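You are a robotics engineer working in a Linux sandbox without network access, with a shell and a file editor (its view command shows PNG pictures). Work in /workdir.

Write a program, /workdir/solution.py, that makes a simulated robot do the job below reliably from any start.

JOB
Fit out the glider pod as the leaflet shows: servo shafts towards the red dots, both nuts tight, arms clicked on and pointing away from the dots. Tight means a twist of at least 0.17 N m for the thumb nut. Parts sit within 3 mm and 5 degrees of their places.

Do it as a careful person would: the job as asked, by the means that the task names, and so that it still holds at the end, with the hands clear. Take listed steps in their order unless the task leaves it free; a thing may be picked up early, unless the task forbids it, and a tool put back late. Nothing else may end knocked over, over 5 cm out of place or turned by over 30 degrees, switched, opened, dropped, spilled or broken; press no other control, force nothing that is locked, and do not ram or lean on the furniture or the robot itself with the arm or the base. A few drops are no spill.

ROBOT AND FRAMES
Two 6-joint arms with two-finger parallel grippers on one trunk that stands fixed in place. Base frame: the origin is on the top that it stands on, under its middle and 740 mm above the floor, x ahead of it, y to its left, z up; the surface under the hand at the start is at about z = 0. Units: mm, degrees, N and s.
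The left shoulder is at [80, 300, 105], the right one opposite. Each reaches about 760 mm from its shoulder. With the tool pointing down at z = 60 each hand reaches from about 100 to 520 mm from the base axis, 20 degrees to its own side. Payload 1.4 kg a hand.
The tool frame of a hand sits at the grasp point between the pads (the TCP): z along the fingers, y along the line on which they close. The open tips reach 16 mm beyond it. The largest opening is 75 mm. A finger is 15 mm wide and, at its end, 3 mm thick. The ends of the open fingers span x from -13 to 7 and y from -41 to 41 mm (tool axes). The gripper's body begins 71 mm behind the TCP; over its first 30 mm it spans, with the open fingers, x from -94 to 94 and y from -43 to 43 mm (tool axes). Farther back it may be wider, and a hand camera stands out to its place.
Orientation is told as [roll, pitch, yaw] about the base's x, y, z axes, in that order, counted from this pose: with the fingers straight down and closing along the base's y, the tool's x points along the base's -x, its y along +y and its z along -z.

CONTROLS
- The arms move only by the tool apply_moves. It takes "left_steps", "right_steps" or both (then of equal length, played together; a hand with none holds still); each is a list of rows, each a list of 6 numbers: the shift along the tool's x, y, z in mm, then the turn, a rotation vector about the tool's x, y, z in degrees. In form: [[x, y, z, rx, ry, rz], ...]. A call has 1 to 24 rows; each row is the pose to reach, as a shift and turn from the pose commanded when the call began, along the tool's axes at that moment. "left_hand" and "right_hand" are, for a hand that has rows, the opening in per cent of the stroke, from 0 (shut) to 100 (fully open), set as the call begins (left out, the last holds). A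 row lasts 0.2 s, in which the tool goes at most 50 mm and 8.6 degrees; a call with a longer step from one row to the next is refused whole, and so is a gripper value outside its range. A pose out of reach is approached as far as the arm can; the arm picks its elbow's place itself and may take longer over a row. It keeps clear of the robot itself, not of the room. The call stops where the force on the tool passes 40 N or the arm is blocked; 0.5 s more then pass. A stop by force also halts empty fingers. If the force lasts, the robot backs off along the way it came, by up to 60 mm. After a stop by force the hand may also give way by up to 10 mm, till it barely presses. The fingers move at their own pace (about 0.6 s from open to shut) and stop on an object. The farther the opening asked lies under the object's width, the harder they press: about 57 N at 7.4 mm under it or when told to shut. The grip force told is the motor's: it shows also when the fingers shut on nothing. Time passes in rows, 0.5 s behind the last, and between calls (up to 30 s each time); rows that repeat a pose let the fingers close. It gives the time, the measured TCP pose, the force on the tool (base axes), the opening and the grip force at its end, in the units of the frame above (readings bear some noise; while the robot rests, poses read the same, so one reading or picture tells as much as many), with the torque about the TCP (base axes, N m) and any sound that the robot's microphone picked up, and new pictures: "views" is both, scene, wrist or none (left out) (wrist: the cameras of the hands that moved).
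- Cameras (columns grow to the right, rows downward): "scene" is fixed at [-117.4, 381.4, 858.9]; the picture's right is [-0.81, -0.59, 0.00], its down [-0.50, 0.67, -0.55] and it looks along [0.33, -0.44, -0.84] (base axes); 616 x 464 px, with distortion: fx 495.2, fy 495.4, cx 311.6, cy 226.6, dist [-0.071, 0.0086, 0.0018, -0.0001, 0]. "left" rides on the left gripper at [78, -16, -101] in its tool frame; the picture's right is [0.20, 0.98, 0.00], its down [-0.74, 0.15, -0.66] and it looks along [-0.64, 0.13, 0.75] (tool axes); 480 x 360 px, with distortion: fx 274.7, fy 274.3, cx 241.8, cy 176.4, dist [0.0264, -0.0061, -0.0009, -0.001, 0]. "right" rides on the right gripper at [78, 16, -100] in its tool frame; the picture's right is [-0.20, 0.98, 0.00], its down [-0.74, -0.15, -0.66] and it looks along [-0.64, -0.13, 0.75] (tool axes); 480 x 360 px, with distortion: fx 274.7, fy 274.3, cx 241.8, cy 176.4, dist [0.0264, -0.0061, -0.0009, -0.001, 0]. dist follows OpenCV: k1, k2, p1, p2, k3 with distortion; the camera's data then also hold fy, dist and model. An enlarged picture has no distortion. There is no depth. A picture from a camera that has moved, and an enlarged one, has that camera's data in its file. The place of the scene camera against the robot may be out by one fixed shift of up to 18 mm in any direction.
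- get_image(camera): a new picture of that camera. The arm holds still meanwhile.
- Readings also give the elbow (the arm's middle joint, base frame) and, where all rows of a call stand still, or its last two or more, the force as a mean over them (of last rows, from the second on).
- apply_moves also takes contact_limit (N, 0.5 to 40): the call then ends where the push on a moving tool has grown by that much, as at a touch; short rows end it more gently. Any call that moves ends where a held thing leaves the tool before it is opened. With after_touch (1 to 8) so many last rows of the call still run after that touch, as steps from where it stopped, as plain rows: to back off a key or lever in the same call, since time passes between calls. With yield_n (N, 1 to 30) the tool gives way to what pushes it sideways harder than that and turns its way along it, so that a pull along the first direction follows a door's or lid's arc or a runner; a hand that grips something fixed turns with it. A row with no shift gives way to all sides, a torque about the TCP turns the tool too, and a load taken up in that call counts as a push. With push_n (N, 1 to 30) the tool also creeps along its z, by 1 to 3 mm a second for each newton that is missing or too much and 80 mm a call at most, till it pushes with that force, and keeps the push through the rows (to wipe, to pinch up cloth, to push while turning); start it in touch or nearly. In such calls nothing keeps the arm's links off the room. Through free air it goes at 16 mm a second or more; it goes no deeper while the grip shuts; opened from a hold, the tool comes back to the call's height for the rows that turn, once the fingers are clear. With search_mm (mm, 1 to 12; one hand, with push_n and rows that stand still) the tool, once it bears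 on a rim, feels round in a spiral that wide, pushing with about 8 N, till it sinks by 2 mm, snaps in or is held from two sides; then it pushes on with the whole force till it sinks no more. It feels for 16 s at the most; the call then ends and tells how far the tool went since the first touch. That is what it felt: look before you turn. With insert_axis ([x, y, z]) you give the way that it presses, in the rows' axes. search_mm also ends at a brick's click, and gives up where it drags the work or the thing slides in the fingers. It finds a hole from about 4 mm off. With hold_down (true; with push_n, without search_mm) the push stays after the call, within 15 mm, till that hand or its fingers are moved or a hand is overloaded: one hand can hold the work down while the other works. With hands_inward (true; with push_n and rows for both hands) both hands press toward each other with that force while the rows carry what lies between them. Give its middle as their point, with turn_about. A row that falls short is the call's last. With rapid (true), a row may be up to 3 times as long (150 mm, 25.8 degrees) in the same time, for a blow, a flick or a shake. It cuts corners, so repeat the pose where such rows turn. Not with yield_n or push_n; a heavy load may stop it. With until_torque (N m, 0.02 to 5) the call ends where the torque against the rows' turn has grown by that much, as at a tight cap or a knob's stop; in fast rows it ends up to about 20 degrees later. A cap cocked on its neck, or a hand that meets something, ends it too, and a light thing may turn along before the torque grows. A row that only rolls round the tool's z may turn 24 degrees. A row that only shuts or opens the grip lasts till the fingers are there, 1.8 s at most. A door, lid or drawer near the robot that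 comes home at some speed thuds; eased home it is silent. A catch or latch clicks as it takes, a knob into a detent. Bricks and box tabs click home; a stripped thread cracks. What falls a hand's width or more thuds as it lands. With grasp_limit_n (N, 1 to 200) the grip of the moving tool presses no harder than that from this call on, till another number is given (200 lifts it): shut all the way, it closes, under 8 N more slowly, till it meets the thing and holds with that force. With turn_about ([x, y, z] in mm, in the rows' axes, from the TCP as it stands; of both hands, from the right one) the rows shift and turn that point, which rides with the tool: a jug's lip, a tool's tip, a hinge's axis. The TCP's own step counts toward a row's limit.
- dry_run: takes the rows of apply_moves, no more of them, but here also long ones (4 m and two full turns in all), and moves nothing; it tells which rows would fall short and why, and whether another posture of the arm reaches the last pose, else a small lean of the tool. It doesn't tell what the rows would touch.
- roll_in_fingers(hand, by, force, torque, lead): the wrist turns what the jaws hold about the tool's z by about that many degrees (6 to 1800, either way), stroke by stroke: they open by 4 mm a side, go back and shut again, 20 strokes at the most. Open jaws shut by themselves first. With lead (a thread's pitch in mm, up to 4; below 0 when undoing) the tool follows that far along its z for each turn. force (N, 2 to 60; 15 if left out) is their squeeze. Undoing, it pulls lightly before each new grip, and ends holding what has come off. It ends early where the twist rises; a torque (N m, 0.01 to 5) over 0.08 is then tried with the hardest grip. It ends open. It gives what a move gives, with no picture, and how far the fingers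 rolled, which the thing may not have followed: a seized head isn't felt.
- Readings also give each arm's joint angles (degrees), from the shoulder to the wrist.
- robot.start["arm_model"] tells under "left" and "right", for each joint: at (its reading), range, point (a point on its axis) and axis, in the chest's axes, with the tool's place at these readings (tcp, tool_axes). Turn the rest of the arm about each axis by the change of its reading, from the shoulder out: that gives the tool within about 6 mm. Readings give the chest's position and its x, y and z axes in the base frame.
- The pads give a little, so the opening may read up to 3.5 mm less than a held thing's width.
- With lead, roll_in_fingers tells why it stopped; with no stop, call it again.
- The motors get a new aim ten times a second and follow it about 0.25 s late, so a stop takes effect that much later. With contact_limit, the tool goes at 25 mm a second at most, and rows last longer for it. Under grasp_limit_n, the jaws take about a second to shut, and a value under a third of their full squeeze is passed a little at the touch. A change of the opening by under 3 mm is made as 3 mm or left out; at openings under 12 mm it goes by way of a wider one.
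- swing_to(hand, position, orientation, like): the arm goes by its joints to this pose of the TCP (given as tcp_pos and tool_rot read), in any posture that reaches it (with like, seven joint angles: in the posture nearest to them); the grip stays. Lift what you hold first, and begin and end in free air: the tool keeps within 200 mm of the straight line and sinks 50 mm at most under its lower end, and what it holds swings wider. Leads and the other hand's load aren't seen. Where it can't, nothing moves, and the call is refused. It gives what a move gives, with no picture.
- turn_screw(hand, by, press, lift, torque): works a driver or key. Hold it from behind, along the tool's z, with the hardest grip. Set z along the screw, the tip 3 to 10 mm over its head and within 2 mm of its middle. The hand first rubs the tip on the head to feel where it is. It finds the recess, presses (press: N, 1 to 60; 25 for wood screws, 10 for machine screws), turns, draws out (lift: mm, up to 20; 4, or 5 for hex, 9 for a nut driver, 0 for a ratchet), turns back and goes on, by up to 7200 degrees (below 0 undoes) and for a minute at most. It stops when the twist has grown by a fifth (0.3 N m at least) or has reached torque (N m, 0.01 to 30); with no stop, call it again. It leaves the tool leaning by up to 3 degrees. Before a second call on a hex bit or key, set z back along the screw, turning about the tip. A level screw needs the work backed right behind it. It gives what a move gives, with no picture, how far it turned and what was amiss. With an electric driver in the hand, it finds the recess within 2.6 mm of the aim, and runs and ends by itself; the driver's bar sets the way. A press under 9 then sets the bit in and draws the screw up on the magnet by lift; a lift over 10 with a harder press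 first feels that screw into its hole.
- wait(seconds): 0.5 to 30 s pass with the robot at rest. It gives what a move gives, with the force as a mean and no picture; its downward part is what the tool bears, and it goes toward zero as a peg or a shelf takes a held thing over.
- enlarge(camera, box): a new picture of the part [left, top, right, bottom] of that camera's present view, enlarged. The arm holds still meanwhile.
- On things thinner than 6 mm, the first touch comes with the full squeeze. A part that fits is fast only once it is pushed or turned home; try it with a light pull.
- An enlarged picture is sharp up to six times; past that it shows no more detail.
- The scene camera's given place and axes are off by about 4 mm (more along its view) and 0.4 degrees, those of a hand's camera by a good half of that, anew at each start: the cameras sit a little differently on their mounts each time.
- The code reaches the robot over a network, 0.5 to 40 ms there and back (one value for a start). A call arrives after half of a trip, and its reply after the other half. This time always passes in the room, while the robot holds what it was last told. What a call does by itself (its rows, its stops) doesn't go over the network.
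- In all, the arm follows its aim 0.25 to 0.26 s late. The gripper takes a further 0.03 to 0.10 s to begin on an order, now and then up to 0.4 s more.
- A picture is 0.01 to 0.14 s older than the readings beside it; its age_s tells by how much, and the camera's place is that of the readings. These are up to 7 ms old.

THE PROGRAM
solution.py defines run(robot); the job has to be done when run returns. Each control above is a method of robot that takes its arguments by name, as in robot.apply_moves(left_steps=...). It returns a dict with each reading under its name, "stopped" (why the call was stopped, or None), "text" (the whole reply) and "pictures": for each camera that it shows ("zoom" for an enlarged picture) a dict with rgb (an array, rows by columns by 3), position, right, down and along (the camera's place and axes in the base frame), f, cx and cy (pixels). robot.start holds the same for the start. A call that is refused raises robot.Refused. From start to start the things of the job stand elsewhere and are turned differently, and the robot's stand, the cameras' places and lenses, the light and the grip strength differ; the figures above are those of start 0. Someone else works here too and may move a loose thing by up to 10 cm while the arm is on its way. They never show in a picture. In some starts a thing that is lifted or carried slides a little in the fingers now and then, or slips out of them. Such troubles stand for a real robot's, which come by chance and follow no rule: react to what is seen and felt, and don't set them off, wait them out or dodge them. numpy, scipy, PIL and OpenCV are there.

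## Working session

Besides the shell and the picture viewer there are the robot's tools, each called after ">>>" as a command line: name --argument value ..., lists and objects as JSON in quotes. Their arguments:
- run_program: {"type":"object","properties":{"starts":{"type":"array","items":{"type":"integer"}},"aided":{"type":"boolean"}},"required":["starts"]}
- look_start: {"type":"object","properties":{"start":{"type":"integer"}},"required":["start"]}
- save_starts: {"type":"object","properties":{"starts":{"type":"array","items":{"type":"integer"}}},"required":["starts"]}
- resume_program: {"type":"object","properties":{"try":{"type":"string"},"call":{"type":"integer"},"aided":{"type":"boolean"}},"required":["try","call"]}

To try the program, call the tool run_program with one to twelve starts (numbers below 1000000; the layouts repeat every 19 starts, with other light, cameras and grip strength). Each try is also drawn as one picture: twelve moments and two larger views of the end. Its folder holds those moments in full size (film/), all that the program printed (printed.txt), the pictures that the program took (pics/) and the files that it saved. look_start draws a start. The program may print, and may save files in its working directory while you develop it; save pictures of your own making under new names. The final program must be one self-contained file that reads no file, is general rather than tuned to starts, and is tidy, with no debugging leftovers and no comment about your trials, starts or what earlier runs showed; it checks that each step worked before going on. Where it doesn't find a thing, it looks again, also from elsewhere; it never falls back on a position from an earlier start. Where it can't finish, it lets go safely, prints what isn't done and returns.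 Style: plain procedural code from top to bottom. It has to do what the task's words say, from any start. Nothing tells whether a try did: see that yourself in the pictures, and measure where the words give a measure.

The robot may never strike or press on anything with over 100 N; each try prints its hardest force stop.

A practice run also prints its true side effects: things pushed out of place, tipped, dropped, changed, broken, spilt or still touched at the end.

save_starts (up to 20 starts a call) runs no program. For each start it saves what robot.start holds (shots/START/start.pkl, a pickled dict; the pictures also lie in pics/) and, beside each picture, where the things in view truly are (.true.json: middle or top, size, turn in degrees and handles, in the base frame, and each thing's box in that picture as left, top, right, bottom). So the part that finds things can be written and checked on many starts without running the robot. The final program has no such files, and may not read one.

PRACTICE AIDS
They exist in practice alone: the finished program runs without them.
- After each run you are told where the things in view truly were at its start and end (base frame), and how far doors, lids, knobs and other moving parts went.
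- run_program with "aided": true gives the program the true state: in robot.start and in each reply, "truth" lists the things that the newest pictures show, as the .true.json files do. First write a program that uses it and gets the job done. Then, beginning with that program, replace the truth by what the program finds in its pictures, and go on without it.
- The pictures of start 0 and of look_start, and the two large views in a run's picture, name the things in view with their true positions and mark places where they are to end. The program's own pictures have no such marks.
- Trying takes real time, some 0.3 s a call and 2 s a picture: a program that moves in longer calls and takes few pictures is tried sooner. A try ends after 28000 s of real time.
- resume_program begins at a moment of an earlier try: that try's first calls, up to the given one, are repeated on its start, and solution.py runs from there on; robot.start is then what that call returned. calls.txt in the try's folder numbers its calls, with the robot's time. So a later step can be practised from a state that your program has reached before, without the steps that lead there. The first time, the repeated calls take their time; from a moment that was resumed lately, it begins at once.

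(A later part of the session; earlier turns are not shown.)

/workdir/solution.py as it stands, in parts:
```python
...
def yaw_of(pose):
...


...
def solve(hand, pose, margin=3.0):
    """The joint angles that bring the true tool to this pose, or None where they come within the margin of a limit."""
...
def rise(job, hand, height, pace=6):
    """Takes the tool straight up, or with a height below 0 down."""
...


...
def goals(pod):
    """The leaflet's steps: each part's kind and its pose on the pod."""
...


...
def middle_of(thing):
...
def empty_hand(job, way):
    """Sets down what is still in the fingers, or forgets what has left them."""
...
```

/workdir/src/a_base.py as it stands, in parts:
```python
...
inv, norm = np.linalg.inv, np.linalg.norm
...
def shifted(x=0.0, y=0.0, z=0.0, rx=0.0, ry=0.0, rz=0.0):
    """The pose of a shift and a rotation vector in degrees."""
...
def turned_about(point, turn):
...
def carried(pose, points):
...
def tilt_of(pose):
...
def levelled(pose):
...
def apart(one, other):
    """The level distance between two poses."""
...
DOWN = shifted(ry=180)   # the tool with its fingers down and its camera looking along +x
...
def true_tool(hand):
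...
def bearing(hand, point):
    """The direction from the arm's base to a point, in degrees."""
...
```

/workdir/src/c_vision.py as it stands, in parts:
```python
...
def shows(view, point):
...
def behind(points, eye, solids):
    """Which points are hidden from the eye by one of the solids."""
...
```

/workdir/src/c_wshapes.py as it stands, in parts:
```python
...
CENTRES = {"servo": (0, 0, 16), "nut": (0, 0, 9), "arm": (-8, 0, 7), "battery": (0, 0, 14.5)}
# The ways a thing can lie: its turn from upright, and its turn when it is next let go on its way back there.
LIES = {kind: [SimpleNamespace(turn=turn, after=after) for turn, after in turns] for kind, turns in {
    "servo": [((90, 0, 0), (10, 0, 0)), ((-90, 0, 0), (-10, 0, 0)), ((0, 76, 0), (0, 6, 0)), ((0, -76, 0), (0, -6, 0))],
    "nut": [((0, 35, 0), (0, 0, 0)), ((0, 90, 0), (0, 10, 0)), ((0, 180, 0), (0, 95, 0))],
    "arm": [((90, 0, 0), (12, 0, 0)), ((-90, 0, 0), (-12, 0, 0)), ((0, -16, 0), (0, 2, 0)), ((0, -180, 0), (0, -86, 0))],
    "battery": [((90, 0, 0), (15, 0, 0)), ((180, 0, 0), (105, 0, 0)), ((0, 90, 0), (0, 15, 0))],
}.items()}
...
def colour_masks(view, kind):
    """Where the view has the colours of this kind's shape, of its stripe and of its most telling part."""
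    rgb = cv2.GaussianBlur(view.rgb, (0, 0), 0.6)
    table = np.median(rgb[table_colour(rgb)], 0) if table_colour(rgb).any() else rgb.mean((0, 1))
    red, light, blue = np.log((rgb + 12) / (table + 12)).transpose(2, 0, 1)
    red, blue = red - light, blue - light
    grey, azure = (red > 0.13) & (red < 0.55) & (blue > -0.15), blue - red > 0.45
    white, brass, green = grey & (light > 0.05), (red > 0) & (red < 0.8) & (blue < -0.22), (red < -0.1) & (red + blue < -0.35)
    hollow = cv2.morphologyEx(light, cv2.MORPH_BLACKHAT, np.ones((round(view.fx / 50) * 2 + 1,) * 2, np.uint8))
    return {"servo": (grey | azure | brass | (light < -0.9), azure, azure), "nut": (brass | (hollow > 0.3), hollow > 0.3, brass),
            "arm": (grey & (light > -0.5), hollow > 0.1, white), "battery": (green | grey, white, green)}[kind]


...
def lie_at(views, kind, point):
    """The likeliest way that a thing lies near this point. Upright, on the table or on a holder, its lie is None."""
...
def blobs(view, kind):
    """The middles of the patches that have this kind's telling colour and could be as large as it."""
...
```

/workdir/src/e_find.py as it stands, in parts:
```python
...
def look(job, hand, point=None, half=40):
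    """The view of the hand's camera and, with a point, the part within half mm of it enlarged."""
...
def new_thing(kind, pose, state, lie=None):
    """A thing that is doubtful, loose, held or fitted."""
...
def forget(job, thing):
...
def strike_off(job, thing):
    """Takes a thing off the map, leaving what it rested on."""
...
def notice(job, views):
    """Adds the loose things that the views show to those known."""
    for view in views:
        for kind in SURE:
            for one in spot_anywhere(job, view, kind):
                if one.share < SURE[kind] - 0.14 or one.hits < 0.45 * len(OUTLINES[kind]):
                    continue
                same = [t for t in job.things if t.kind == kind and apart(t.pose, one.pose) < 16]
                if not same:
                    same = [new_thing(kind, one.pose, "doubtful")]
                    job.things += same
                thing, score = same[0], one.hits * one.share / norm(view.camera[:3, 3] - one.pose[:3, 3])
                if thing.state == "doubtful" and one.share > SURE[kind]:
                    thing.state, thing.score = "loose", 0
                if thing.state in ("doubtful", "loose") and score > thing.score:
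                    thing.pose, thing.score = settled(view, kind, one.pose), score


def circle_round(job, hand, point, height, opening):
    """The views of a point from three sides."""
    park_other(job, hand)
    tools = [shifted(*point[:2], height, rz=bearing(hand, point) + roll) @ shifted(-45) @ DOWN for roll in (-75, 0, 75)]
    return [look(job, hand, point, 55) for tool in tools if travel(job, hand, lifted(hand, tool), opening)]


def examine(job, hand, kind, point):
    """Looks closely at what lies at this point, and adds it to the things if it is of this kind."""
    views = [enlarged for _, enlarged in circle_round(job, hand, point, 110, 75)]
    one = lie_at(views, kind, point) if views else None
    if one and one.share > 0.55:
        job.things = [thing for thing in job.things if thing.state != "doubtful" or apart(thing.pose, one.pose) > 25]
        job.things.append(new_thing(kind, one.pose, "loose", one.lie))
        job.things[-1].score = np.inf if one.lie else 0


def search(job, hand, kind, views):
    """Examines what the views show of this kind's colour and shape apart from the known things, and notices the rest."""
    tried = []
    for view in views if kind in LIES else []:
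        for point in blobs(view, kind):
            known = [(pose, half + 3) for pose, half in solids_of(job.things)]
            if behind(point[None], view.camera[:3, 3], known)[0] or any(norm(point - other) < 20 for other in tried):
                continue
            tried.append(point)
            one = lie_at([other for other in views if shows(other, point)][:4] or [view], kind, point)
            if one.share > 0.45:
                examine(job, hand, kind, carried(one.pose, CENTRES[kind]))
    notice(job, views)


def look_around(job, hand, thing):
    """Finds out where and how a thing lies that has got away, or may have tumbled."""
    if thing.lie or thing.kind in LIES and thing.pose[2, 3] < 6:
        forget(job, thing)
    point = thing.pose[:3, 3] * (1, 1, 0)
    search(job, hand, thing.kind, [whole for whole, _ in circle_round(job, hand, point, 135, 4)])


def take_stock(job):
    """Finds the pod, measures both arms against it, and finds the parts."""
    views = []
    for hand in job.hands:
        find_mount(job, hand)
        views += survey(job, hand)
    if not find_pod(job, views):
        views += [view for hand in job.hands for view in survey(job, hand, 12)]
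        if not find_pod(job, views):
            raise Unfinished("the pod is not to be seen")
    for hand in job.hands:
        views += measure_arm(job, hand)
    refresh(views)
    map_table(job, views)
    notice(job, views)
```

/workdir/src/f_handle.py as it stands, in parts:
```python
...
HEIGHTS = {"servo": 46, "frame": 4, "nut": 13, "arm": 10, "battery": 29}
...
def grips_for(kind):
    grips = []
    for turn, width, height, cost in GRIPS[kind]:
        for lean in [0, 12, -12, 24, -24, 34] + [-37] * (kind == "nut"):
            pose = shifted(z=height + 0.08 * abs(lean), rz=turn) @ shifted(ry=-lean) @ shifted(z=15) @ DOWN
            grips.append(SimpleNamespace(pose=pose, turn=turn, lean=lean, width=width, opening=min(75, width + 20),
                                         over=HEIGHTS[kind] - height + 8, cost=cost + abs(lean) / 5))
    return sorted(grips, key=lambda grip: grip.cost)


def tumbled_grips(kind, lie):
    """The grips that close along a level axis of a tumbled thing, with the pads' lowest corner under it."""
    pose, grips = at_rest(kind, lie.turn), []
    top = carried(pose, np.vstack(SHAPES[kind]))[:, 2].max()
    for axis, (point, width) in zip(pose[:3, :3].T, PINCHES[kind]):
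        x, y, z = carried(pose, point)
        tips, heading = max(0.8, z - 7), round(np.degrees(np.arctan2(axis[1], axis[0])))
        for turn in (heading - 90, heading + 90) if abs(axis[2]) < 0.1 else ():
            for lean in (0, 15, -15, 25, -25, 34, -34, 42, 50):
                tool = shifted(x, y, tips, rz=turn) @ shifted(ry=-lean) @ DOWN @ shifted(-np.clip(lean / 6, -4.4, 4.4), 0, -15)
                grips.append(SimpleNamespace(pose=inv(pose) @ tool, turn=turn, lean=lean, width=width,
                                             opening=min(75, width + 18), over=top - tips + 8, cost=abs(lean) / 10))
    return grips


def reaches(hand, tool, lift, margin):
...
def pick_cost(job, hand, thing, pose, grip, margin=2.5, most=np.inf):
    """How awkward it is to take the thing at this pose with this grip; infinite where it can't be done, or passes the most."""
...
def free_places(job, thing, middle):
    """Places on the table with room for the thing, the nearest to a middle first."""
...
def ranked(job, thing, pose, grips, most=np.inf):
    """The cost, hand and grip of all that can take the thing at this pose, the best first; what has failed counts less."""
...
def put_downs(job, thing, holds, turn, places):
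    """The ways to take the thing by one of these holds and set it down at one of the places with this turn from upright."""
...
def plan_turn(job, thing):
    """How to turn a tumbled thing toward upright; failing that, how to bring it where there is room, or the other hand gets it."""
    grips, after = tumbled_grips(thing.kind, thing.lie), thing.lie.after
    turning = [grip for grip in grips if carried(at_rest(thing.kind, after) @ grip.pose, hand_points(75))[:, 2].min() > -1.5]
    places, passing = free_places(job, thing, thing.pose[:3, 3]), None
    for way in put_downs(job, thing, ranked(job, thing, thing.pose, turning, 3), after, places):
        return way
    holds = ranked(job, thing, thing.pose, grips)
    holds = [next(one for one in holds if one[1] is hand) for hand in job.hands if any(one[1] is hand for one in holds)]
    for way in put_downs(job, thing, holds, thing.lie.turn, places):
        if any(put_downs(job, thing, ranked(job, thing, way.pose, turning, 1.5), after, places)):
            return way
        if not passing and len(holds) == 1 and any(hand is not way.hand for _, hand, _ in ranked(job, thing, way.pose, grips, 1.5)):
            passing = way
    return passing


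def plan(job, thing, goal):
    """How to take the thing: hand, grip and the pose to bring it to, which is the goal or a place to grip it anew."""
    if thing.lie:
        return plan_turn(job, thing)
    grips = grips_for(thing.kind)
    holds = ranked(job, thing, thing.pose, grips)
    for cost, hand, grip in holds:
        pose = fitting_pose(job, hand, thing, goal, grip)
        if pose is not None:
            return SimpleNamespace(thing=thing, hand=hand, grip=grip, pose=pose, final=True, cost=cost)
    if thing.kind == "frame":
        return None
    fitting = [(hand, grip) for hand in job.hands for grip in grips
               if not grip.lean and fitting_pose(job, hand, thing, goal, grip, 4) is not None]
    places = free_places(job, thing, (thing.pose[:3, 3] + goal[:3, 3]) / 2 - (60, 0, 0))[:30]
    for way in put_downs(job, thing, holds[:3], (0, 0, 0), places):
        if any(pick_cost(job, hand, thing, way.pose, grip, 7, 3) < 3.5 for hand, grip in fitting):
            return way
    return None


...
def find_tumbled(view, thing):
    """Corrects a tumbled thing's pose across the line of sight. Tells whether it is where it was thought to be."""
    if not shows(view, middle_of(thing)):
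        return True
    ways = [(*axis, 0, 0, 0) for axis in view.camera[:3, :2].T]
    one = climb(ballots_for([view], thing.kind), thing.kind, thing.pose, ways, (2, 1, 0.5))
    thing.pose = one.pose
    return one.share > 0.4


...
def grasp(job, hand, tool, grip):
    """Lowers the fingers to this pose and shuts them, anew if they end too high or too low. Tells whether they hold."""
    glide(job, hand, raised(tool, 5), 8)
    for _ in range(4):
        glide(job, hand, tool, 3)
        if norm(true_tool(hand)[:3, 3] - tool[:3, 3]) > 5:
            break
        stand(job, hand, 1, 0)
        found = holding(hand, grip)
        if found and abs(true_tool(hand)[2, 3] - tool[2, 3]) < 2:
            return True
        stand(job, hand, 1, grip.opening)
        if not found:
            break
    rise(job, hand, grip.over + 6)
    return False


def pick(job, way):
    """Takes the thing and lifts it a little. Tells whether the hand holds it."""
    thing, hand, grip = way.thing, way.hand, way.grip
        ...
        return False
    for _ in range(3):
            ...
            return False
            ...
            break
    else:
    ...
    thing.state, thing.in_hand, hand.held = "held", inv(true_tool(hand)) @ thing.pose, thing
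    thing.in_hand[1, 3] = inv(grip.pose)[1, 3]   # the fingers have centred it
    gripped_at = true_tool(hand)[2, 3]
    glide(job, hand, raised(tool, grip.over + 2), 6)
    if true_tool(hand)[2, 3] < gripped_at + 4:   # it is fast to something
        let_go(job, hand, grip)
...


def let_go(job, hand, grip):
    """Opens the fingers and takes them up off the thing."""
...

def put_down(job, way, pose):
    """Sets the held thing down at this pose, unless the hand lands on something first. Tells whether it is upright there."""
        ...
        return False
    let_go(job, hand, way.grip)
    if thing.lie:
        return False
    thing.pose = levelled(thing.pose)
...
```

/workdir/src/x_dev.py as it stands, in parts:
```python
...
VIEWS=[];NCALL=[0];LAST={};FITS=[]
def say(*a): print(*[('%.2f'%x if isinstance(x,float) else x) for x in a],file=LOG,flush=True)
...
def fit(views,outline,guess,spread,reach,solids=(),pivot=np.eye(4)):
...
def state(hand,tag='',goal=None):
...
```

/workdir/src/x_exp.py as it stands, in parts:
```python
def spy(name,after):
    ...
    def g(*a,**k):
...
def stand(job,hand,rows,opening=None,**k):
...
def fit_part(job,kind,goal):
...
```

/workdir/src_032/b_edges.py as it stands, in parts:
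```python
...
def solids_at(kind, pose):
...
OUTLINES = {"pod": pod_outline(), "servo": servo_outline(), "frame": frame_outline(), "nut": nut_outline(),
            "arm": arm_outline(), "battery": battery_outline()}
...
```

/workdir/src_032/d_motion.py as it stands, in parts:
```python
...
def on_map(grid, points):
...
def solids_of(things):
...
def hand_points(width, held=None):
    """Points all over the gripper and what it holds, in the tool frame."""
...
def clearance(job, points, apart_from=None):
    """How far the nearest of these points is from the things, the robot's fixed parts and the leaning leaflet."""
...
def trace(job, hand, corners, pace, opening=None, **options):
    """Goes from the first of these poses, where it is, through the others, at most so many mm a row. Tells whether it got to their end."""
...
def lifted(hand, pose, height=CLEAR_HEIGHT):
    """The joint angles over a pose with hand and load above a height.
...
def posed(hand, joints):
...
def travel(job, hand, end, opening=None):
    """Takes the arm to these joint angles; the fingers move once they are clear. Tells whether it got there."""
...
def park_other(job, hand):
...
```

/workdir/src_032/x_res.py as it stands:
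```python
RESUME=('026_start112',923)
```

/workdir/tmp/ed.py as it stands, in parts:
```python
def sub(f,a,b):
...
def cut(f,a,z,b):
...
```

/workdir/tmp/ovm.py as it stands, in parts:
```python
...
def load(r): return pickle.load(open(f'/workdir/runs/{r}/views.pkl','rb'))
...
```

```bash
cd /workdir && python tmp/sd.py 034_140 | tail -n 4 | cut -c1-900; grep -n "" runs/034_start140/log.txt | sed -n '20,75p' | cut -c1-260
```

```text
DROP X[v166 up 97 t0] |n#761R/24/0 OK |n#896R/24/0 r |n#925L/24/0 
DROP X[v187 0,180 79 t180] |n#999L/24/50 M p X[v194 0,180 72 t180] |n#1040L/24/-34 T TUMB!v195 PICK! X[v201 0,180 73 t180] |n#1072L/24/15 M p X[v208 0,180 77 t179] |n#1115L/24/15 M p X[v215 0,180 74 t180] |n#1158L/24/15 M PICK! X[v222 0,180 76 t180] |n#1205L/24/15 M PICK! X[v229 0,180 74 t180] |n#1249L/24/0 M PICK! X[v236 0,180 74 t180] |n#1291L/24/0 M p X[v243 0,180 95 t180] |n#1333L/24/0 M p X[v250 0,180 95 t180] |n#1374L/24/0 M p X[v257 0,180 95 t180] |n#1416L/24/0 M p X[v264 0,180 97 t180] |n#1457L/24/-34 T p X[v271 0,90 91 t90] FAILED(nut the nut doesn't go into its p) |a#1505R/11/0 
DROP X[v280 0,-180 96 t179] X[v283 up 73 t0] |a#1568R/11/12 OK |a#1630R/11/0 
DROP X[v302 0,-16 98 t16] X[v305 0,-180 99 t179] |a#1691R/33/0 M p X[v312 0,-180 99 t179] |a#1740R/33/0 M TUMB!v313 PICK! X[v319 0,-180 90 t179] |a#1772R/11/15 T PICK! X[v326 0,-16 99 t16] |a#1813R/11/25 T p X[v333 0,-16 96 t16] |a#1854R/33/-15 M p X[v340 0,-180 98 t179] |a#1898R/33/-15 M TUMB!v341 PICK! X[v347 0,-180 91 t179] |a#1934R/11/25 T PICK! X[v354 0,-180 96 t179] X[v357 up 98 t0] |a#1996R/11/12 OK |a#2044R/11/50 T PICK! X[v371 0,-180 86 t179] |a#2090R/11/50 T p X[v378 0,-180 94 t179] |a#2135R/33/0 M p X[v385 0,-180 96 t179] |a#2176R/11/50 T PICK! X[v392 0,-180 98 t179] |a#2221R/11/50 T p X[v399 0,-180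 96 t179] |a#2378R/33/0 M p X[v406 0,-180 94 t179] |a#2421R/11/50 T p X[v413 0,-180 96 t179] |a#2596R/33/0 M p X[v420 0,-180 97 t179] |a#2640R/11/0 M TUMB!v421 PICK! X[v427 0,-180 98 t179] |a#2676R/33/0 M TUMB!v428 PICK! X[v434 0,-180 98 t179] |a#2712L/11/50 T PICK! |a#2743L/11/50 T
20:  #142 pick True  F [ 0.4  0.2 -1.1] M [-0.01  0.03  0.04] w 19.00 58.20 t 189.30
21:  low 15 14 14 13 14 15 16 36
22:DROP #147 servo [405. 195.   0.]
23:    lie search 3 servo up sh 0.57 at [456. 163.   0.]
24:    lie examine 3 servo (0, 76, 0) sh 0.78 at [420. 175.  20.]
25:  EXAM #172 v44 servo [455.87 163.42  16.  ] (0, 76, 0) sh 0.78 at [420. 175.  20.] true ([453.0, 167.0, 25.0], -94.0, 74)
26:  around [('servo', 472, 141, 3), ('battery?', 333, 439, -2), ('servo', 289, 267, 2), ('battery', 489, 1, 4), ('nut', 497, -146, -3), ('nut', 354, -160, -2), ('arm', 393, -237, 17), ('arm', 340, -238, 17), ('arm', 288, -237, 16), ('frame', 408, -78, 17), ('
27:CK 172
28:WAY #180 servo left 20 24 True [471.85 141.2    2.72] -20.11 
29:    v45 find_again sh 0.92 118 [ 0.02  0.09 -0.56 -0.   -0.01  0.12]
30:    v45 find_again sh 0.91 117 [ 0.04  0.09 -0.58 -0.   -0.01  0.12]
31:    v45 find_again sh 0.91 116 [ 0.06  0.1  -0.64 -0.   -0.01 -0.06]
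32:  #185 near True [20.4 29.3 80.7 48.5 88.1  0.6] [-1.49 -0.42 -1.89  0.01 -0.16 -0.05] F [ 6.4 -1.8  2.5] M [ 0.02  0.08 -0.03] w 40.00 0.00 t 245.60
33:    v46 find_again sh 0.86 117 [-0.19 -0.12 -0.04 -0.   -0.01 -0.  ]
34:    v46 find_again sh 0.87 118 [-0.21 -0.13 -0.02 -0.   -0.01 -0.02]
35:    v46 find_again sh 0.87 118 [-0.14  0.18 -0.31 -0.   -0.01  0.19]
36:    shut dz 0.49 [-0.21 -1.16 -0.68] 18.80
37:    v47 find_held sh 0.73 99 [-0.22 -0.16  0.52 -0.55 -0.81  0.6 ]
38:    v47 find_held sh 0.72 98 [-0.22 -0.16  0.52 -0.69 -0.82  0.66]
39:    v47 find_held sh 0.38 51 [ 6.09 -0.15 -8.46 -0.97 12.5  -2.25]
40:  #195 pick True  F [ 0.   0.3 -1.8] M [0.04 0.01 0.02] w 18.80 57.70 t 252.30
41:  low 66 66 14 14 14 14 14 14 14 49 49 49 68 68 69 69 70 70 70 70 70 70
42:    v48 find_held sh 0.88 119 [ 0.04 -0.03 -0.11 -0.2  -0.16  0.01]
43:    v48 find_held sh 0.87 118 [ 0.05 -0.03 -0.12 -0.2  -0.18  0.01]
44:    v48 find_held sh 0.47 64 [ 3.42 -0.08 -7.9  -1.07  5.4  -0.95]
45:    v48 relocate sh 0.91 266 [ 0.05  0.43 -0.18 -0.23 -0.79  0.17]
46:    v49 find_held sh 0.87 118 [-0.04  0.08  0.14 -0.13  0.18 -0.12]
47:    v49 find_held sh 0.87 118 [-0.05  0.09  0.14 -0.2   0.17 -0.16]
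48:    v49 find_held sh 0.46 62 [ 3.62 -0.05 -8.06 -0.89  5.62 -1.44]
49:    v49 relocate sh 0.90 281 [-0.07 -0.04 -0.1   0.05 -0.   -0.05]
50:    v50 find_held sh 0.85 116 [-0.02  0.02  0.05 -0.13  0.06 -0.06]
51:    v50 find_held sh 0.85 116 [-0.    0.03  0.02 -0.21  0.04 -0.07]
52:    v50 find_held sh 0.43 59 [ 3.59 -0.06 -8.11 -0.99  5.75 -1.36]
53:    v50 relocate sh 0.89 273 [ 0.11  0.03  0.25 -0.03 -0.03  0.05]
54:    v51 find_held sh 0.85 116 [ 0.06 -0.04 -0.15  0.06 -0.08  0.08]
55:    v51 find_held sh 0.86 117 [ 0.07 -0.04 -0.15  0.08 -0.09  0.07]
56:    v51 find_held sh 0.45 61 [ 3.61 -0.15 -8.19 -1.06  5.58 -1.24]
57:    v51 relocate sh 0.86 262 [-0.46  0.42 -0.08  0.01  0.01 -0.1 ]
58:    v52 find_held sh 0.85 116 [-0.02 -0.01  0.06  0.04  0.1  -0.03]
59:    v52 find_held sh 0.85 116 [-0.03  0.    0.07  0.01  0.1  -0.06]
60:    v52 find_held sh 0.45 61 [ 3.52 -0.1  -7.95 -0.73  5.8  -1.17]
61:    v52 relocate sh 0.86 265 [-0.18  0.03  0.05 -0.1   0.01 -0.06]
62:    v53 find_held sh 0.88 119 [-0.02  0.02  0.    0.05 -0.07 -0.03]
63:    v53 find_held sh 0.88 119 [-0.01  0.01  0.    0.03 -0.1   0.  ]
64:    v53 find_held sh 0.43 59 [ 3.7  -0.12 -8.19 -1.14  5.73 -1.02]
65:    v53 relocate sh 0.89 270 [-0.73  0.21  0.4  -0.1   0.07 -0.11]
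66:  #222 lined True [-0.92 -0.26 -0.77 -0.11  0.08 -0.42] F [ 1.3 -2.5  0.9] M [-0.04 -0.02  0.  ] w 18.80 58.30 t 269.20
67:  #224 enter True [-0.44 -0.39  0.25 -0.57 -0.31 -0.5 ] F [ 0.  -0.5  0.1] M [0.02 0.01 0.02] w 18.80 58.20 t 273.30
68:    v54 relocate sh 0.87 261 [ 0.33  0.01 -0.16  0.03 -0.04  0.05]
69:    v54 in_place sh 0.92 114 [ 0.01  0.01  0.54 -0.16 -0.69 -0.54]
70:  in_place True [ 0.01  0.01  0.54 -0.16 -0.69 -0.54]
71:CK 229
72:WAY #237 servo left 20 24 True [289.41 267.33   1.93] -71.36 
73:    v55 find_again sh 0.96 119 [-0.35  2.37 -1.12  0.   -0.01 -0.1 ]
74:    v55 find_again sh 0.96 119 [-0.37  2.37 -1.1   0.   -0.01 -0.1 ]
75:    v55 find_again sh 0.96 119 [ 0.22  0.16 -0.68  0.   -0.01  0.06]
```

```bash
cd /workdir && grep -n -B6 -A3 "tumbled v313\|tumbled v341\|tumbled v195" runs/034_start140/log.txt | cut -c1-210; cat tmp/vv.py; ls runs/034_start140 | head -30; ls runs/034_start140/pics | wc -l
```

```text
343-  EXAM #1040 v194 nut [419.59  57.76   4.  ] (0, 180, 0) sh 0.72 at [420.  58.  13.] true ([428.0, 49.0, 7.0], 64.0, 180)
344-    lie search 3 nut (0, 90, 0) sh -0.45 at [417.   3.  12.]
345-  around [('battery?', 333, 439, -2), ('battery', 489, 4, 2), ('arm', 392, -236, 17), ('arm', 340, -238, 17), ('arm', 288, -239, 17), ('servo~', 348, 223, 10), ('nut~', 420, 58, 13)]
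346-CK 1040
347-WAY #1040 nut left 24 -34 False [420.34  58.26  13.  ] -102.00 TURN
348-  #1042 near True [15.4 39.2 84.1 57.3 52.9 93.9] [ 3.25 -1.51 -3.04  0.24 -0.07  0.2 ] F [ 2.1 -0.1  2.1] M [ 0.03  0.04 -0.02] w 42.00 0.00 t 1374.30
349:    tumbled v195 False [ 3.58  1.85 -0.12]
350-  #1045 pick False  F [ 0.6 -0.7  0.8] M [0.08 0.04 0.02] w 42.00 0.00 t 1375.30
351-    lie search 3 nut (0, 180, 0) sh 0.76 at [420.  58.  13.]
352-    lie examine 3 nut (0, 180, 0) sh 0.73 at [420.  58.  13.]
--
616-    lie examine 3 arm (0, -180, 0) sh 0.99 at [ 459. -407.   10.]
617-  EXAM #1740 v312 arm [ 466.45 -408.53    3.  ] (0, -180, 0) sh 0.99 at [ 459. -407.   10.] true ([469.0, -417.0, 5.0], -99.0, 179)
618-  around [('battery?', 333, 439, -2), ('battery', 489, 4, 2), ('servo~', 348, 223, 10), ('nut~', 389, 99, 12), ('arm', 392, -145, 8), ('arm~', 297, -392, 2), ('arm~', 427, -373, 10), ('arm~', 459, -407, 10)
619-CK 1740
620-WAY #1740 arm right 33 0 False [ 426.86 -373.15   10.  ] -28.00 MOVE
621-  #1743 near True [-18.6  20.3 100.7  57.5  91.7 102.5] [-1.26  0.68 -3.21 -0.72  0.02  0.39] F [ 2.  -0.6  1.6] M [0.04 0.11 0.01] w 51.00 0.30 t 2316.10
622:    tumbled v313 False [-4.82 -8.7   8.61]
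623-  #1746 pick False  F [0.3 0.4 0.3] M [ 0.02  0.03 -0.01] w 51.00 0.10 t 2317.10
624-    lie search 2 arm (0, -180, 0) sh 0.95 at [ 458. -407.   10.]
625-    lie examine 3 arm (0, -180, 0) sh 0.90 at [ 459. -407.   10.]
--
662-    lie examine 3 arm (0, -180, 0) sh 0.98 at [ 398. -419.   10.]
663-  EXAM #1896 v340 arm [ 405.47 -421.87    3.  ] (0, -180, 0) sh 0.98 at [ 398. -419.   10.] true ([408.0, -429.0, 5.0], -106.0, 179)
664-  around [('battery?', 333, 439, -2), ('battery', 489, 4, 2), ('servo~', 348, 223, 10), ('nut~', 389, 99, 12), ('arm', 392, -145, 8), ('arm~', 459, -407, 10), ('arm~', 306, -393, 2), ('arm~', 398, -419, 10)
665-CK 1896
666-WAY #1898 arm right 33 -15 False [ 458.63 -407.27   10.  ] 172.00 MOVE
667-  #1900 near True [ -4.3  35.9  81.3  62.3 106.  -83.9] [ 1.3  -0.9  -2.74  0.38 -0.24 -0.24] F [2.5 0.  2.9] M [0.03 0.08 0.  ] w 50.80 0.10 t 2535.50
668:    tumbled v341 False [ 2.18 -6.4  -2.5 ]
669-  #1903 pick False  F [-0.8  0.   0.4] M [ 0.03  0.03 -0.01] w 50.80 0.00 t 2536.50
670-    lie search 3 arm (0, -180, 0) sh 0.96 at [ 399. -419.   10.]
671-    lie examine 3 arm (0, -180, 0) sh 0.91 at [ 398. -419.   10.]
# vv.py ncols scale RUN_START:view[:0|1][:kind] ... shows views, with the colour masks beside if a kind is given
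from lib0 import *
import sys
ims=[]
for a in sys.argv[3:]:
    r,i,*m=a.split(':');v=get_view(r,int(i),int(m[0]) if m else -1);s=float(sys.argv[2])
    L=[bright(v.rgb)]+([(np.dstack(colour_masks(v,m[1]))*255*(1-.6*v.hidden[...,None])).astype(np.uint8)] if len(m)>1 else [])
    for im in L:
        im=cv2.resize(im,None,fx=s,fy=s,interpolation=cv2.INTER_AREA);cv2.putText(im,a[4:],(3,12),0,0.4,(255,0,255),1);ims.append(im)
tile(ims,int(sys.argv[1]))
calls.txt
ck_1040.pkl
ck_1072.pkl
ck_1115.pkl
ck_1158.pkl
ck_119.pkl
ck_1205.pkl
ck_1249.pkl
ck_1291.pkl
ck_1333.pkl
ck_1374.pkl
ck_1416.pkl
ck_1457.pkl
ck_1499.pkl
ck_1563.pkl
ck_1625.pkl
ck_1691.pkl
ck_172.pkl
ck_1740.pkl
ck_1772.pkl
ck_1813.pkl
ck_1854.pkl
ck_1896.pkl
ck_1931.pkl
ck_1992.pkl
ck_2044.pkl
ck_2090.pkl
ck_2132.pkl
ck_2176.pkl
ck_2221.pkl
1666
```

```bash
cd /workdir && cp -r src src_034 && cat tmp/ed.py && cat > tmp/e1.py <<'EOF'
from ed import *
f='/workdir/src/c_wshapes.py'
sub(f,'''# The ways a thing can lie: its turn from upright, and its turn when it is next let go on its way back there.''',
'''# The ways a thing can lie: its turn from upright and, unless it can be fitted from there, its turn when it is next set down.''')
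sub(f,'''((0, 76, 0), (0, 6, 0)), ((0, -76, 0), (0, -6, 0))],''','''((0, 76, 0), (0, 6, 0)), ((0, -76, 0), (0, -6, 0)),
              ((0, -165, 0), (0, -80, 0))],''')
sub(f,'''((0, -16, 0), (0, 2, 0)), ((0, -180, 0), (0, -86, 0))],''','''((0, -16, 0), None), ((0, -180, 0), (0, -92, 0))],''')
sub(f,'''"nut": (brass | (hollow > 0.3), hollow > 0.3, brass),''','''"nut": (brass | white | (hollow > 0.3), hollow > 0.3, brass),''')
f='/workdir/src/e_find.py'
cut(f,'def circle_round','def take_stock','''def circle_round(job, hand, point, height, opening):
    """The views of a point from three sides."""
    park_other(job, hand)
    views = []
    for roll in (-75, 0, 75):
        end = lifted(hand, shifted(*point[:2], height, rz=bearing(hand, point) + roll) @ shifted(-45) @ DOWN)
        if end is not None and clearance(job, carried(posed(hand, end), hand_points(75))) > 12 and travel(job, hand, end, opening):
            views.append(look(job, hand, point, 55))
    return views


def examine(job, hand, kind, point):
    """Looks closely at what lies at this point, and adds it to the things if it is of this kind."""
    views = [enlarged for _, enlarged in circle_round(job, hand, point, 110, 75)]
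    one = lie_at(views, kind, point) if views else None
    if not one or one.share < 0.55:
        return
    if not one.lie:   # its outline tells better than its shape which way round it stands
        fits = [fit(views, OUTLINES[kind], guess, (3, 3, 2, 0.05, 0.05, 8), 4, solids_at(kind, guess))
                for guess in (one.pose, one.pose @ shifted(rz=180))]
        one.pose = levelled(max(fits, key=lambda fitted: fitted.hits).pose)
    job.things = [thing for thing in job.things if thing.state != "doubtful" or apart(thing.pose, one.pose) > 25]
    job.things.append(new_thing(kind, one.pose, "loose", one.lie))
    job.things[-1].score = np.inf


def search(job, hand, kind, views):
    """Examines what the views show of this kind's colour and shape where the table was bare, and notices the rest."""
    tried = []
    for view in views if kind in LIES else []:
        for point in blobs(view, kind):
            known = clearance(job, point[None]) < 8 or behind(point[None], view.camera[:3, 3], solids_of(job.things))[0]
            if known or on_map(job.heights, point) > 0 or any(norm(point - other) < 20 for other in tried):
                continue
            tried.append(point)
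            one = lie_at([other for other in views if shows(other, point)][:4] or [view], kind, point)
            if one.share > 0.45:
                examine(job, hand, kind, carried(one.pose, CENTRES[kind]))
    notice(job, views)


def look_around(job, hand, thing):
    """Finds out where and how a thing lies that has got away, or may have tumbled."""
    if thing.lie or thing.kind in LIES and thing.pose[2, 3] < 6:
        forget(job, thing)
        if thing.state == "loose":
            strike_off(job, thing)
    point = thing.pose[:3, 3] * (1, 1, 0)
    search(job, hand, thing.kind, [whole for whole, _ in circle_round(job, hand, point, 135, 4)])


''')
sub(f,'''                    continue
                same = [t for t in job.things if t.kind == kind and apart(t.pose, one.pose) < 16]
''','''                    continue
                same = [t for t in job.things if t.kind == kind and apart(t.pose, one.pose) < (32 if t.lie else 16)]
''')
f='/workdir/src/f_handle.py'
sub(f,'''over=HEIGHTS[kind] - height + 8, cost=cost + abs(lean) / 5))''','''over=HEIGHTS[kind] - height + 8, play=2, cost=cost + abs(lean) / 5))''')
sub(f,'''                grips.append(SimpleNamespace(pose=inv(pose) @ tool, turn=turn, lean=lean, width=width,
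                                             opening=min(75, width + 18), over=top - tips + 8, cost=abs(lean) / 10))''',
'''                grips.append(SimpleNamespace(pose=inv(pose) @ tool, turn=turn, lean=lean, width=width, opening=min(75, width + 18),
                                             over=top - tips + 8, play=7, cost=abs(lean) / 10 + width / 20))''')
sub(f,'''    for way in put_downs(job, thing, ranked(job, thing, thing.pose, turning, 3), after, places):
        return way
''','''    spins = range(0, 360, 30) if thing.kind == "nut" and tilt_of(thing.pose) < 1 else [0]   # upside down, it is alike from all sides
    for pose in [thing.pose @ shifted(rz=spin) for spin in spins]:
        for way in put_downs(job, thing, ranked(job, thing, pose, turning, 3), after, places):
            thing.pose = pose
            return way
''')
sub(f,'''    if thing.lie:
        return plan_turn(job, thing)''','''    if thing.lie and thing.lie.after:
        return plan_turn(job, thing)''')
sub(f,'''    thing.pose = one.pose
    return one.share > 0.4
''','''    if one.share < 0.4 or norm(one.pose[:3, 3] - thing.pose[:3, 3]) > 8:
        return False
    thing.pose = one.pose
    return True
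''')
sub(f,'''tool[:3, 3]) > 5:
            break''','''tool[:3, 3]) > grip.play + 3:
            break''')
sub(f,'''tool[2, 3]) < 2:
            return True''','''tool[2, 3]) < grip.play:
            return True''')
sub(f,'''    thing.in_hand[1, 3] = inv(grip.pose)[1, 3]   # the fingers have centred it
''','''    thing.in_hand[1, 3] = inv(grip.pose)[1, 3]   # the fingers have centred it
    if thing.lie and not thing.lie.after:
        thing.lie = None
''')
sub(f,'''def put_down(job, way, pose):''','''def swing_down(job, hand):
    """Lets a servo arm that stands on its tip swing between lightly shut fingers, till its hub is on the table."""
    pose, tool = hand.held.pose, true_tool(hand)
    hub, tip = carried(pose, [(0, 0, 5), (-27, 0, 8)])
    arc = [carried(turned_about(tip, angle * pose[:3, 1]), hub) - hub for angle in range(12, 73, 12)]
    stand(job, hand, 3, 0, grasp_limit_n=3)
    trace(job, hand, [tool] + [shifted(*shift - (0, 0, 3)) @ tool for shift in arc], 3)
    stand(job, hand, 1, hand.width + 8, grasp_limit_n=200)


def put_down(job, way, pose):''')
sub(f,'''    let_go(job, hand, way.grip)
    if thing.lie:
''','''    if thing.kind == "arm" and pose[2, 0] > 0.9:
        swing_down(job, hand)
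    let_go(job, hand, way.grip)
    if thing.lie:
''')
EOF
cd tmp && python e1.py && cat > t2.py <<'EOF'
from lib0 import *
import time
job,_=pickle.load(open('/workdir/runs/034_start140/ck_1040.pkl','rb'))
allowed=lambda *a: True
t=[t for t in job.things if t.kind=='servo' and t.lie][0];print(t.pose,t.lie,job.pod.pose[:3,3])
grips=tumbled_grips('servo',t.lie);job.tried=[]
for h in job.hands:
    print(h.name,[(g.width,g.turn,g.lean,round(float(c),1)) for g in grips for c in [pick_cost(job,h,t,t.pose,g)] if c<np.inf])
t0=time.time();w=plan_turn(job,t);print(w and (w.hand.name,w.grip.width,w.grip.lean,w.pose),time.time()-t0)
print(len(free_places(job,t,t.pose[:3,3])), clearance(job,carried(t.pose,[CENTRES['servo']]),t))
EOF
OMP_NUM_THREADS=1 python t2.py
```

```text
def sub(f,a,b):
    f='/workdir/src/'+f;s=open(f).read(); assert s.count(a)==1,(f,s.count(a),a); open(f,'w').write(s.replace(a,b))
def cut(f,a,z,b):
    f='/workdir/src/'+f;s=open(f).read(); i=s.index(a); j=s.index(z,i+1) if z else len(s); open(f,'w').write(s[:i]+b+s[j:])Traceback (most recent call last):
  File "/workdir/tmp/e1.py", line 3, in <module>
    sub(f,'''# The ways a thing can lie: its turn from upright, and its turn when it is next let go on its way back there.''',
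    ~~~^^^^^^^^^^^^^^^^^^^^^^^^^^^^^^^^^^^^^^^^^^^^^^^^^^^^^^^^^^^^^^^^^^^^^^^^^^^^^^^^^^^^^^^^^^^^^^^^^^^^^^^^^^^^^^^^^^^^^^^
    '''# The ways a thing can lie: its turn from upright and, unless it can be fitted from there, its turn when it is next set down.''')
    ^^^^^^^^^^^^^^^^^^^^^^^^^^^^^^^^^^^^^^^^^^^^^^^^^^^^^^^^^^^^^^^^^^^^^^^^^^^^^^^^^^^^^^^^^^^^^^^^^^^^^^^^^^^^^^^^^^^^^^^^^^^^^^^^^^^^
  File "/workdir/tmp/ed.py", line 2, in sub
    f='/workdir/src/'+f;s=open(f).read(); assert s.count(a)==1,(f,s.count(a),a); open(f,'w').write(s.replace(a,b))
                          ~~~~^^^
FileNotFoundError: [Errno 2] No such file or directory: '/workdir/src//workdir/src/c_wshapes.py'
Traceback (most recent call last):
  File "/workdir/tmp/t2.py", line 3, in <module>
    log=pickle.load(open('runs/005_start1/log.pkl','rb'));Ts=pickle.load(open('tmp/Ts2.pkl','rb'))
                    ~~~~^^^^^^^^^^^^^^^^^^^^^^^^^^^^^^^^
FileNotFoundError: [Errno 2] No such file or directory: 'runs/005_start1/log.pkl'
```

```bash
cd /workdir/tmp && sed -i "s#/workdir/src/##" e1.py && python e1.py && cat > t2.py <<'EOF'
from lib0 import *
import time
job,_=pickle.load(open('/workdir/runs/034_start140/ck_1040.pkl','rb'))
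allowed=lambda *a: True
t=[t for t in job.things if t.kind=='servo' and t.lie][0];print(t.pose,t.lie,job.pod.pose[:3,3])
grips=tumbled_grips('servo',t.lie);job.tried=[]
for h in job.hands:
    print(h.name,[(g.width,g.turn,g.lean,round(float(c),1)) for g in grips for c in [pick_cost(job,h,t,t.pose,g)] if c<np.inf])
t0=time.time();w=plan_turn(job,t);print(w and (w.hand.name,w.grip.width,w.grip.lean,w.pose),time.time()-t0)
print(len(free_places(job,t,t.pose[:3,3])), clearance(job,carried(t.pose,[CENTRES['servo']]),t))
EOF
OMP_NUM_THREADS=1 python t2.py
```

```text
[[  0.16   0.    -0.99 348.43]
 [ -0.99   0.    -0.16 223.22]
 [  0.     1.     0.    10.  ]
 [  0.     0.     0.     1.  ]] namespace(turn=(90, 0, 0), after=(10, 0, 0)) [277.37   6.12   0.  ]
left []
right []
None 0.41735267639160156
73 31.915335854288866
```

```bash
cd /workdir/tmp && cat >> t2.py <<'EOF'
h=job.hands[0]
for g in grips:
    if g.lean in (0,25,-25):
        tool=t.pose@g.pose;P=carried(tool,hand_points(g.opening))
        print(g.width,g.turn,g.lean,reaches(h,tool,g.over,2.5),round(clearance(job,P,t),1),round(float(on_map(job.leaflet_distance,P-0.45*P[:,2:]*(1,0,0)).min()),1),tool[:3,3])
print([(x.kind,x.state,x.pose[:3,3].round()) for x in job.things])
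im=np.dstack([job.heights*2.5,np.clip(job.leaflet_distance*4,0,255),job.bright*255]).astype(np.uint8)
cv2.imwrite('a.png',cv2.resize(im[::-1,::-1],None,fx=3,fy=3,interpolation=cv2.INTER_NEAREST))
EOF
OMP_NUM_THREADS=1 python t2.py | tail -20
```

```text
 [ -0.99   0.    -0.16 223.22]
 [  0.     1.     0.    10.  ]
 [  0.     0.     0.     1.  ]] namespace(turn=(90, 0, 0), after=(10, 0, 0)) [277.37   6.12   0.  ]
left []
right []
None 0.42693328857421875
73 31.915335854288866
54 -90 0 False -14.2 190.6 [320.77 218.84  18.  ]
54 -90 25 False -6.9 136.6 [323.3  219.24  18.36]
54 -90 -25 False -23.3 215.1 [318.24 218.44  18.36]
54 90 0 True -3.0 152.8 [320.77 218.84  18.  ]
54 90 25 True -5.4 198.6 [318.24 218.44  18.36]
54 90 -25 False -6.5 103.9 [323.3  219.24  18.36]
39 -180 0 True -7.5 204.9 [328.7  223.14  18.  ]
39 -180 25 False -8.1 191.0 [329.1  220.6   18.36]
39 -180 -25 True -7.3 206.6 [328.3  225.67  18.36]
39 0 0 True -13.2 175.7 [328.7  223.14  18.  ]
39 0 25 True -7.9 196.5 [328.3  225.67  18.36]
39 0 -25 True -25.8 152.8 [329.1  220.6   18.36]
[('pod', 'fitted', array([277.,   6.,   0.])), ('servo', 'fitted', array([278., -39.,  30.])), ('battery', 'doubtful', array([333., 439.,  -2.])), ('battery', 'loose', array([489.,   4.,   2.])), ('arm', 'loose', array([ 392., -236.,   17.])), ('arm', 'loose', array([ 340., -238.,   17.])), ('arm', 'loose', array([ 288., -239.,   17.])), ('frame', 'fitted', array([278.,   6.,  59.])), ('servo', 'loose', array([348., 223.,  10.])), ('servo', 'fitted', array([277.,   6.,  30.])), ('nut', 'fitted', array([278., -84.,  62.])), ('nut', 'loose', array([420.,  58.,  13.]))]
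```

```bash
cd /workdir && cat > src/x_drop3.py <<'EOF'

# experiment: the same part is dropped again and again, and brought back to a fitting grip
class Done(Exception): pass
STOCK=[];_plan3=plan;TRIAL=[0]
def tr(kind,p):
    ts=[t for t in LAST.get('truth',[]) if kind in t['name'] and (kind!='servo' or 'arm' not in t['name']) and 'holder' not in t['name']]
    if ts:
        t=min(ts,key=lambda t:norm(np.array(t['centre'][:2])-p[:2]));return (t['centre'],t['yaw'],t['tilt'])
def plan(job,thing,goal):
    if thing.kind in LAST.get('taken',()) and any(k==thing.kind and apart(p,thing.pose)<15 for k,p in STOCK): return None
    return _plan3(job,thing,goal)
def drop(job,way):
    hand,thing=way.hand,way.thing;kind=thing.kind;TRIAL[0]+=1
    if kind not in LAST.setdefault('taken',[]): LAST['taken'].append(kind);STOCK[:]=[(k,p) for k,p in STOCK if apart(p,way.origin)>15]
    rng=np.random.default_rng(int(abs(job.pod.pose[0,3])*1000)+TRIAL[0])
    az=rng.uniform(0,2*np.pi) if kind in('arm','nut') else 0;tilt=rng.uniform(40,65)*rng.choice([-1,1]);end=None
    for place in [p for p in free_places(job,thing,np.array([rng.uniform(200,420),hand.side*rng.uniform(120,330),0])) if on_map(job.free_distance,p)>45 and clearance(job,p[None]+(0,0,10),thing)>55]:
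        for roll in (0,45,-45,90,-90):
            for sg in (1,-1):
                pose=shifted(*place[:2],42,rz=bearing(hand,place)+roll-yaw_of(way.grip.pose@DOWN))@shifted(rx=sg*tilt*np.cos(az),ry=sg*tilt*np.sin(az))
                tool=pose@inv(thing.in_hand);pts=carried(tool,hand_points(75,thing))
                if end is None and pts[:,2].min()>8 and clearance(job,pts)>12 and lifted(hand,tool) is not None: end=solve(hand,tool,2)
        if end is not None: break
    if end is None: say('noplace',kind);return
    travel(job,hand,end);stand(job,hand,3,way.grip.width+20);p=thing.pose;hand.held=None;rise(job,hand,30);stand(job,hand,1,0);hand.held=thing;thing.pose=p
    say('DROP #%d'%NCALL[0],kind,place)
def install(job,way):
    say('  in_place True');drop(job,way);empty_hand(job,way);look_around(job,way.hand,way.thing);raise Done()
spy('examine',lambda r,job,h,kind,p: say('  EXAM #%d v%d'%(NCALL[0],len(VIEWS)-1),kind,p,LAST.get('lie'),'true',tr(kind,p)))
spy('swing_down',lambda r,job,h: (state(h,'swung'),look(job,h,middle_of(h.held),45)))
def fit_out(job):
    STOCK[:]=[(t.kind,t.pose) for t in job.things];G=dict(goals(job.pod.pose))
    for kind,n in PLAN3:
        for _ in range(n+1):
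            try: fit_part(job,kind,G[kind])
            except Done: pass
            except Unfinished as e: say('FAILED',kind,e);break
PLAN3=[('arm',4),('nut',2)]
EOF
sed -i 's/^spy(.swing_down.*//' /dev/null; ./build.sh src/x_dev.py src/x_exp.py src/x_res.py src/x_drop3.py; cat src/x_res.py; python -c "import ast;ast.parse(open('solution.py').read())"; python -m pyflakes solution.py 2>&1 | head; grep -n "_fit_part\|def fit_part" solution.py
```

```text
1906 solution.py
RESUME=None
python3.13: No module named pyflakes
1698:def fit_part(job, kind, goal):
1838:_fit_part=fit_part
1839:def fit_part(job,kind,goal):
1842:    return _fit_part(job,kind,goal)sed: couldn't edit /dev/null: not a regular file
```

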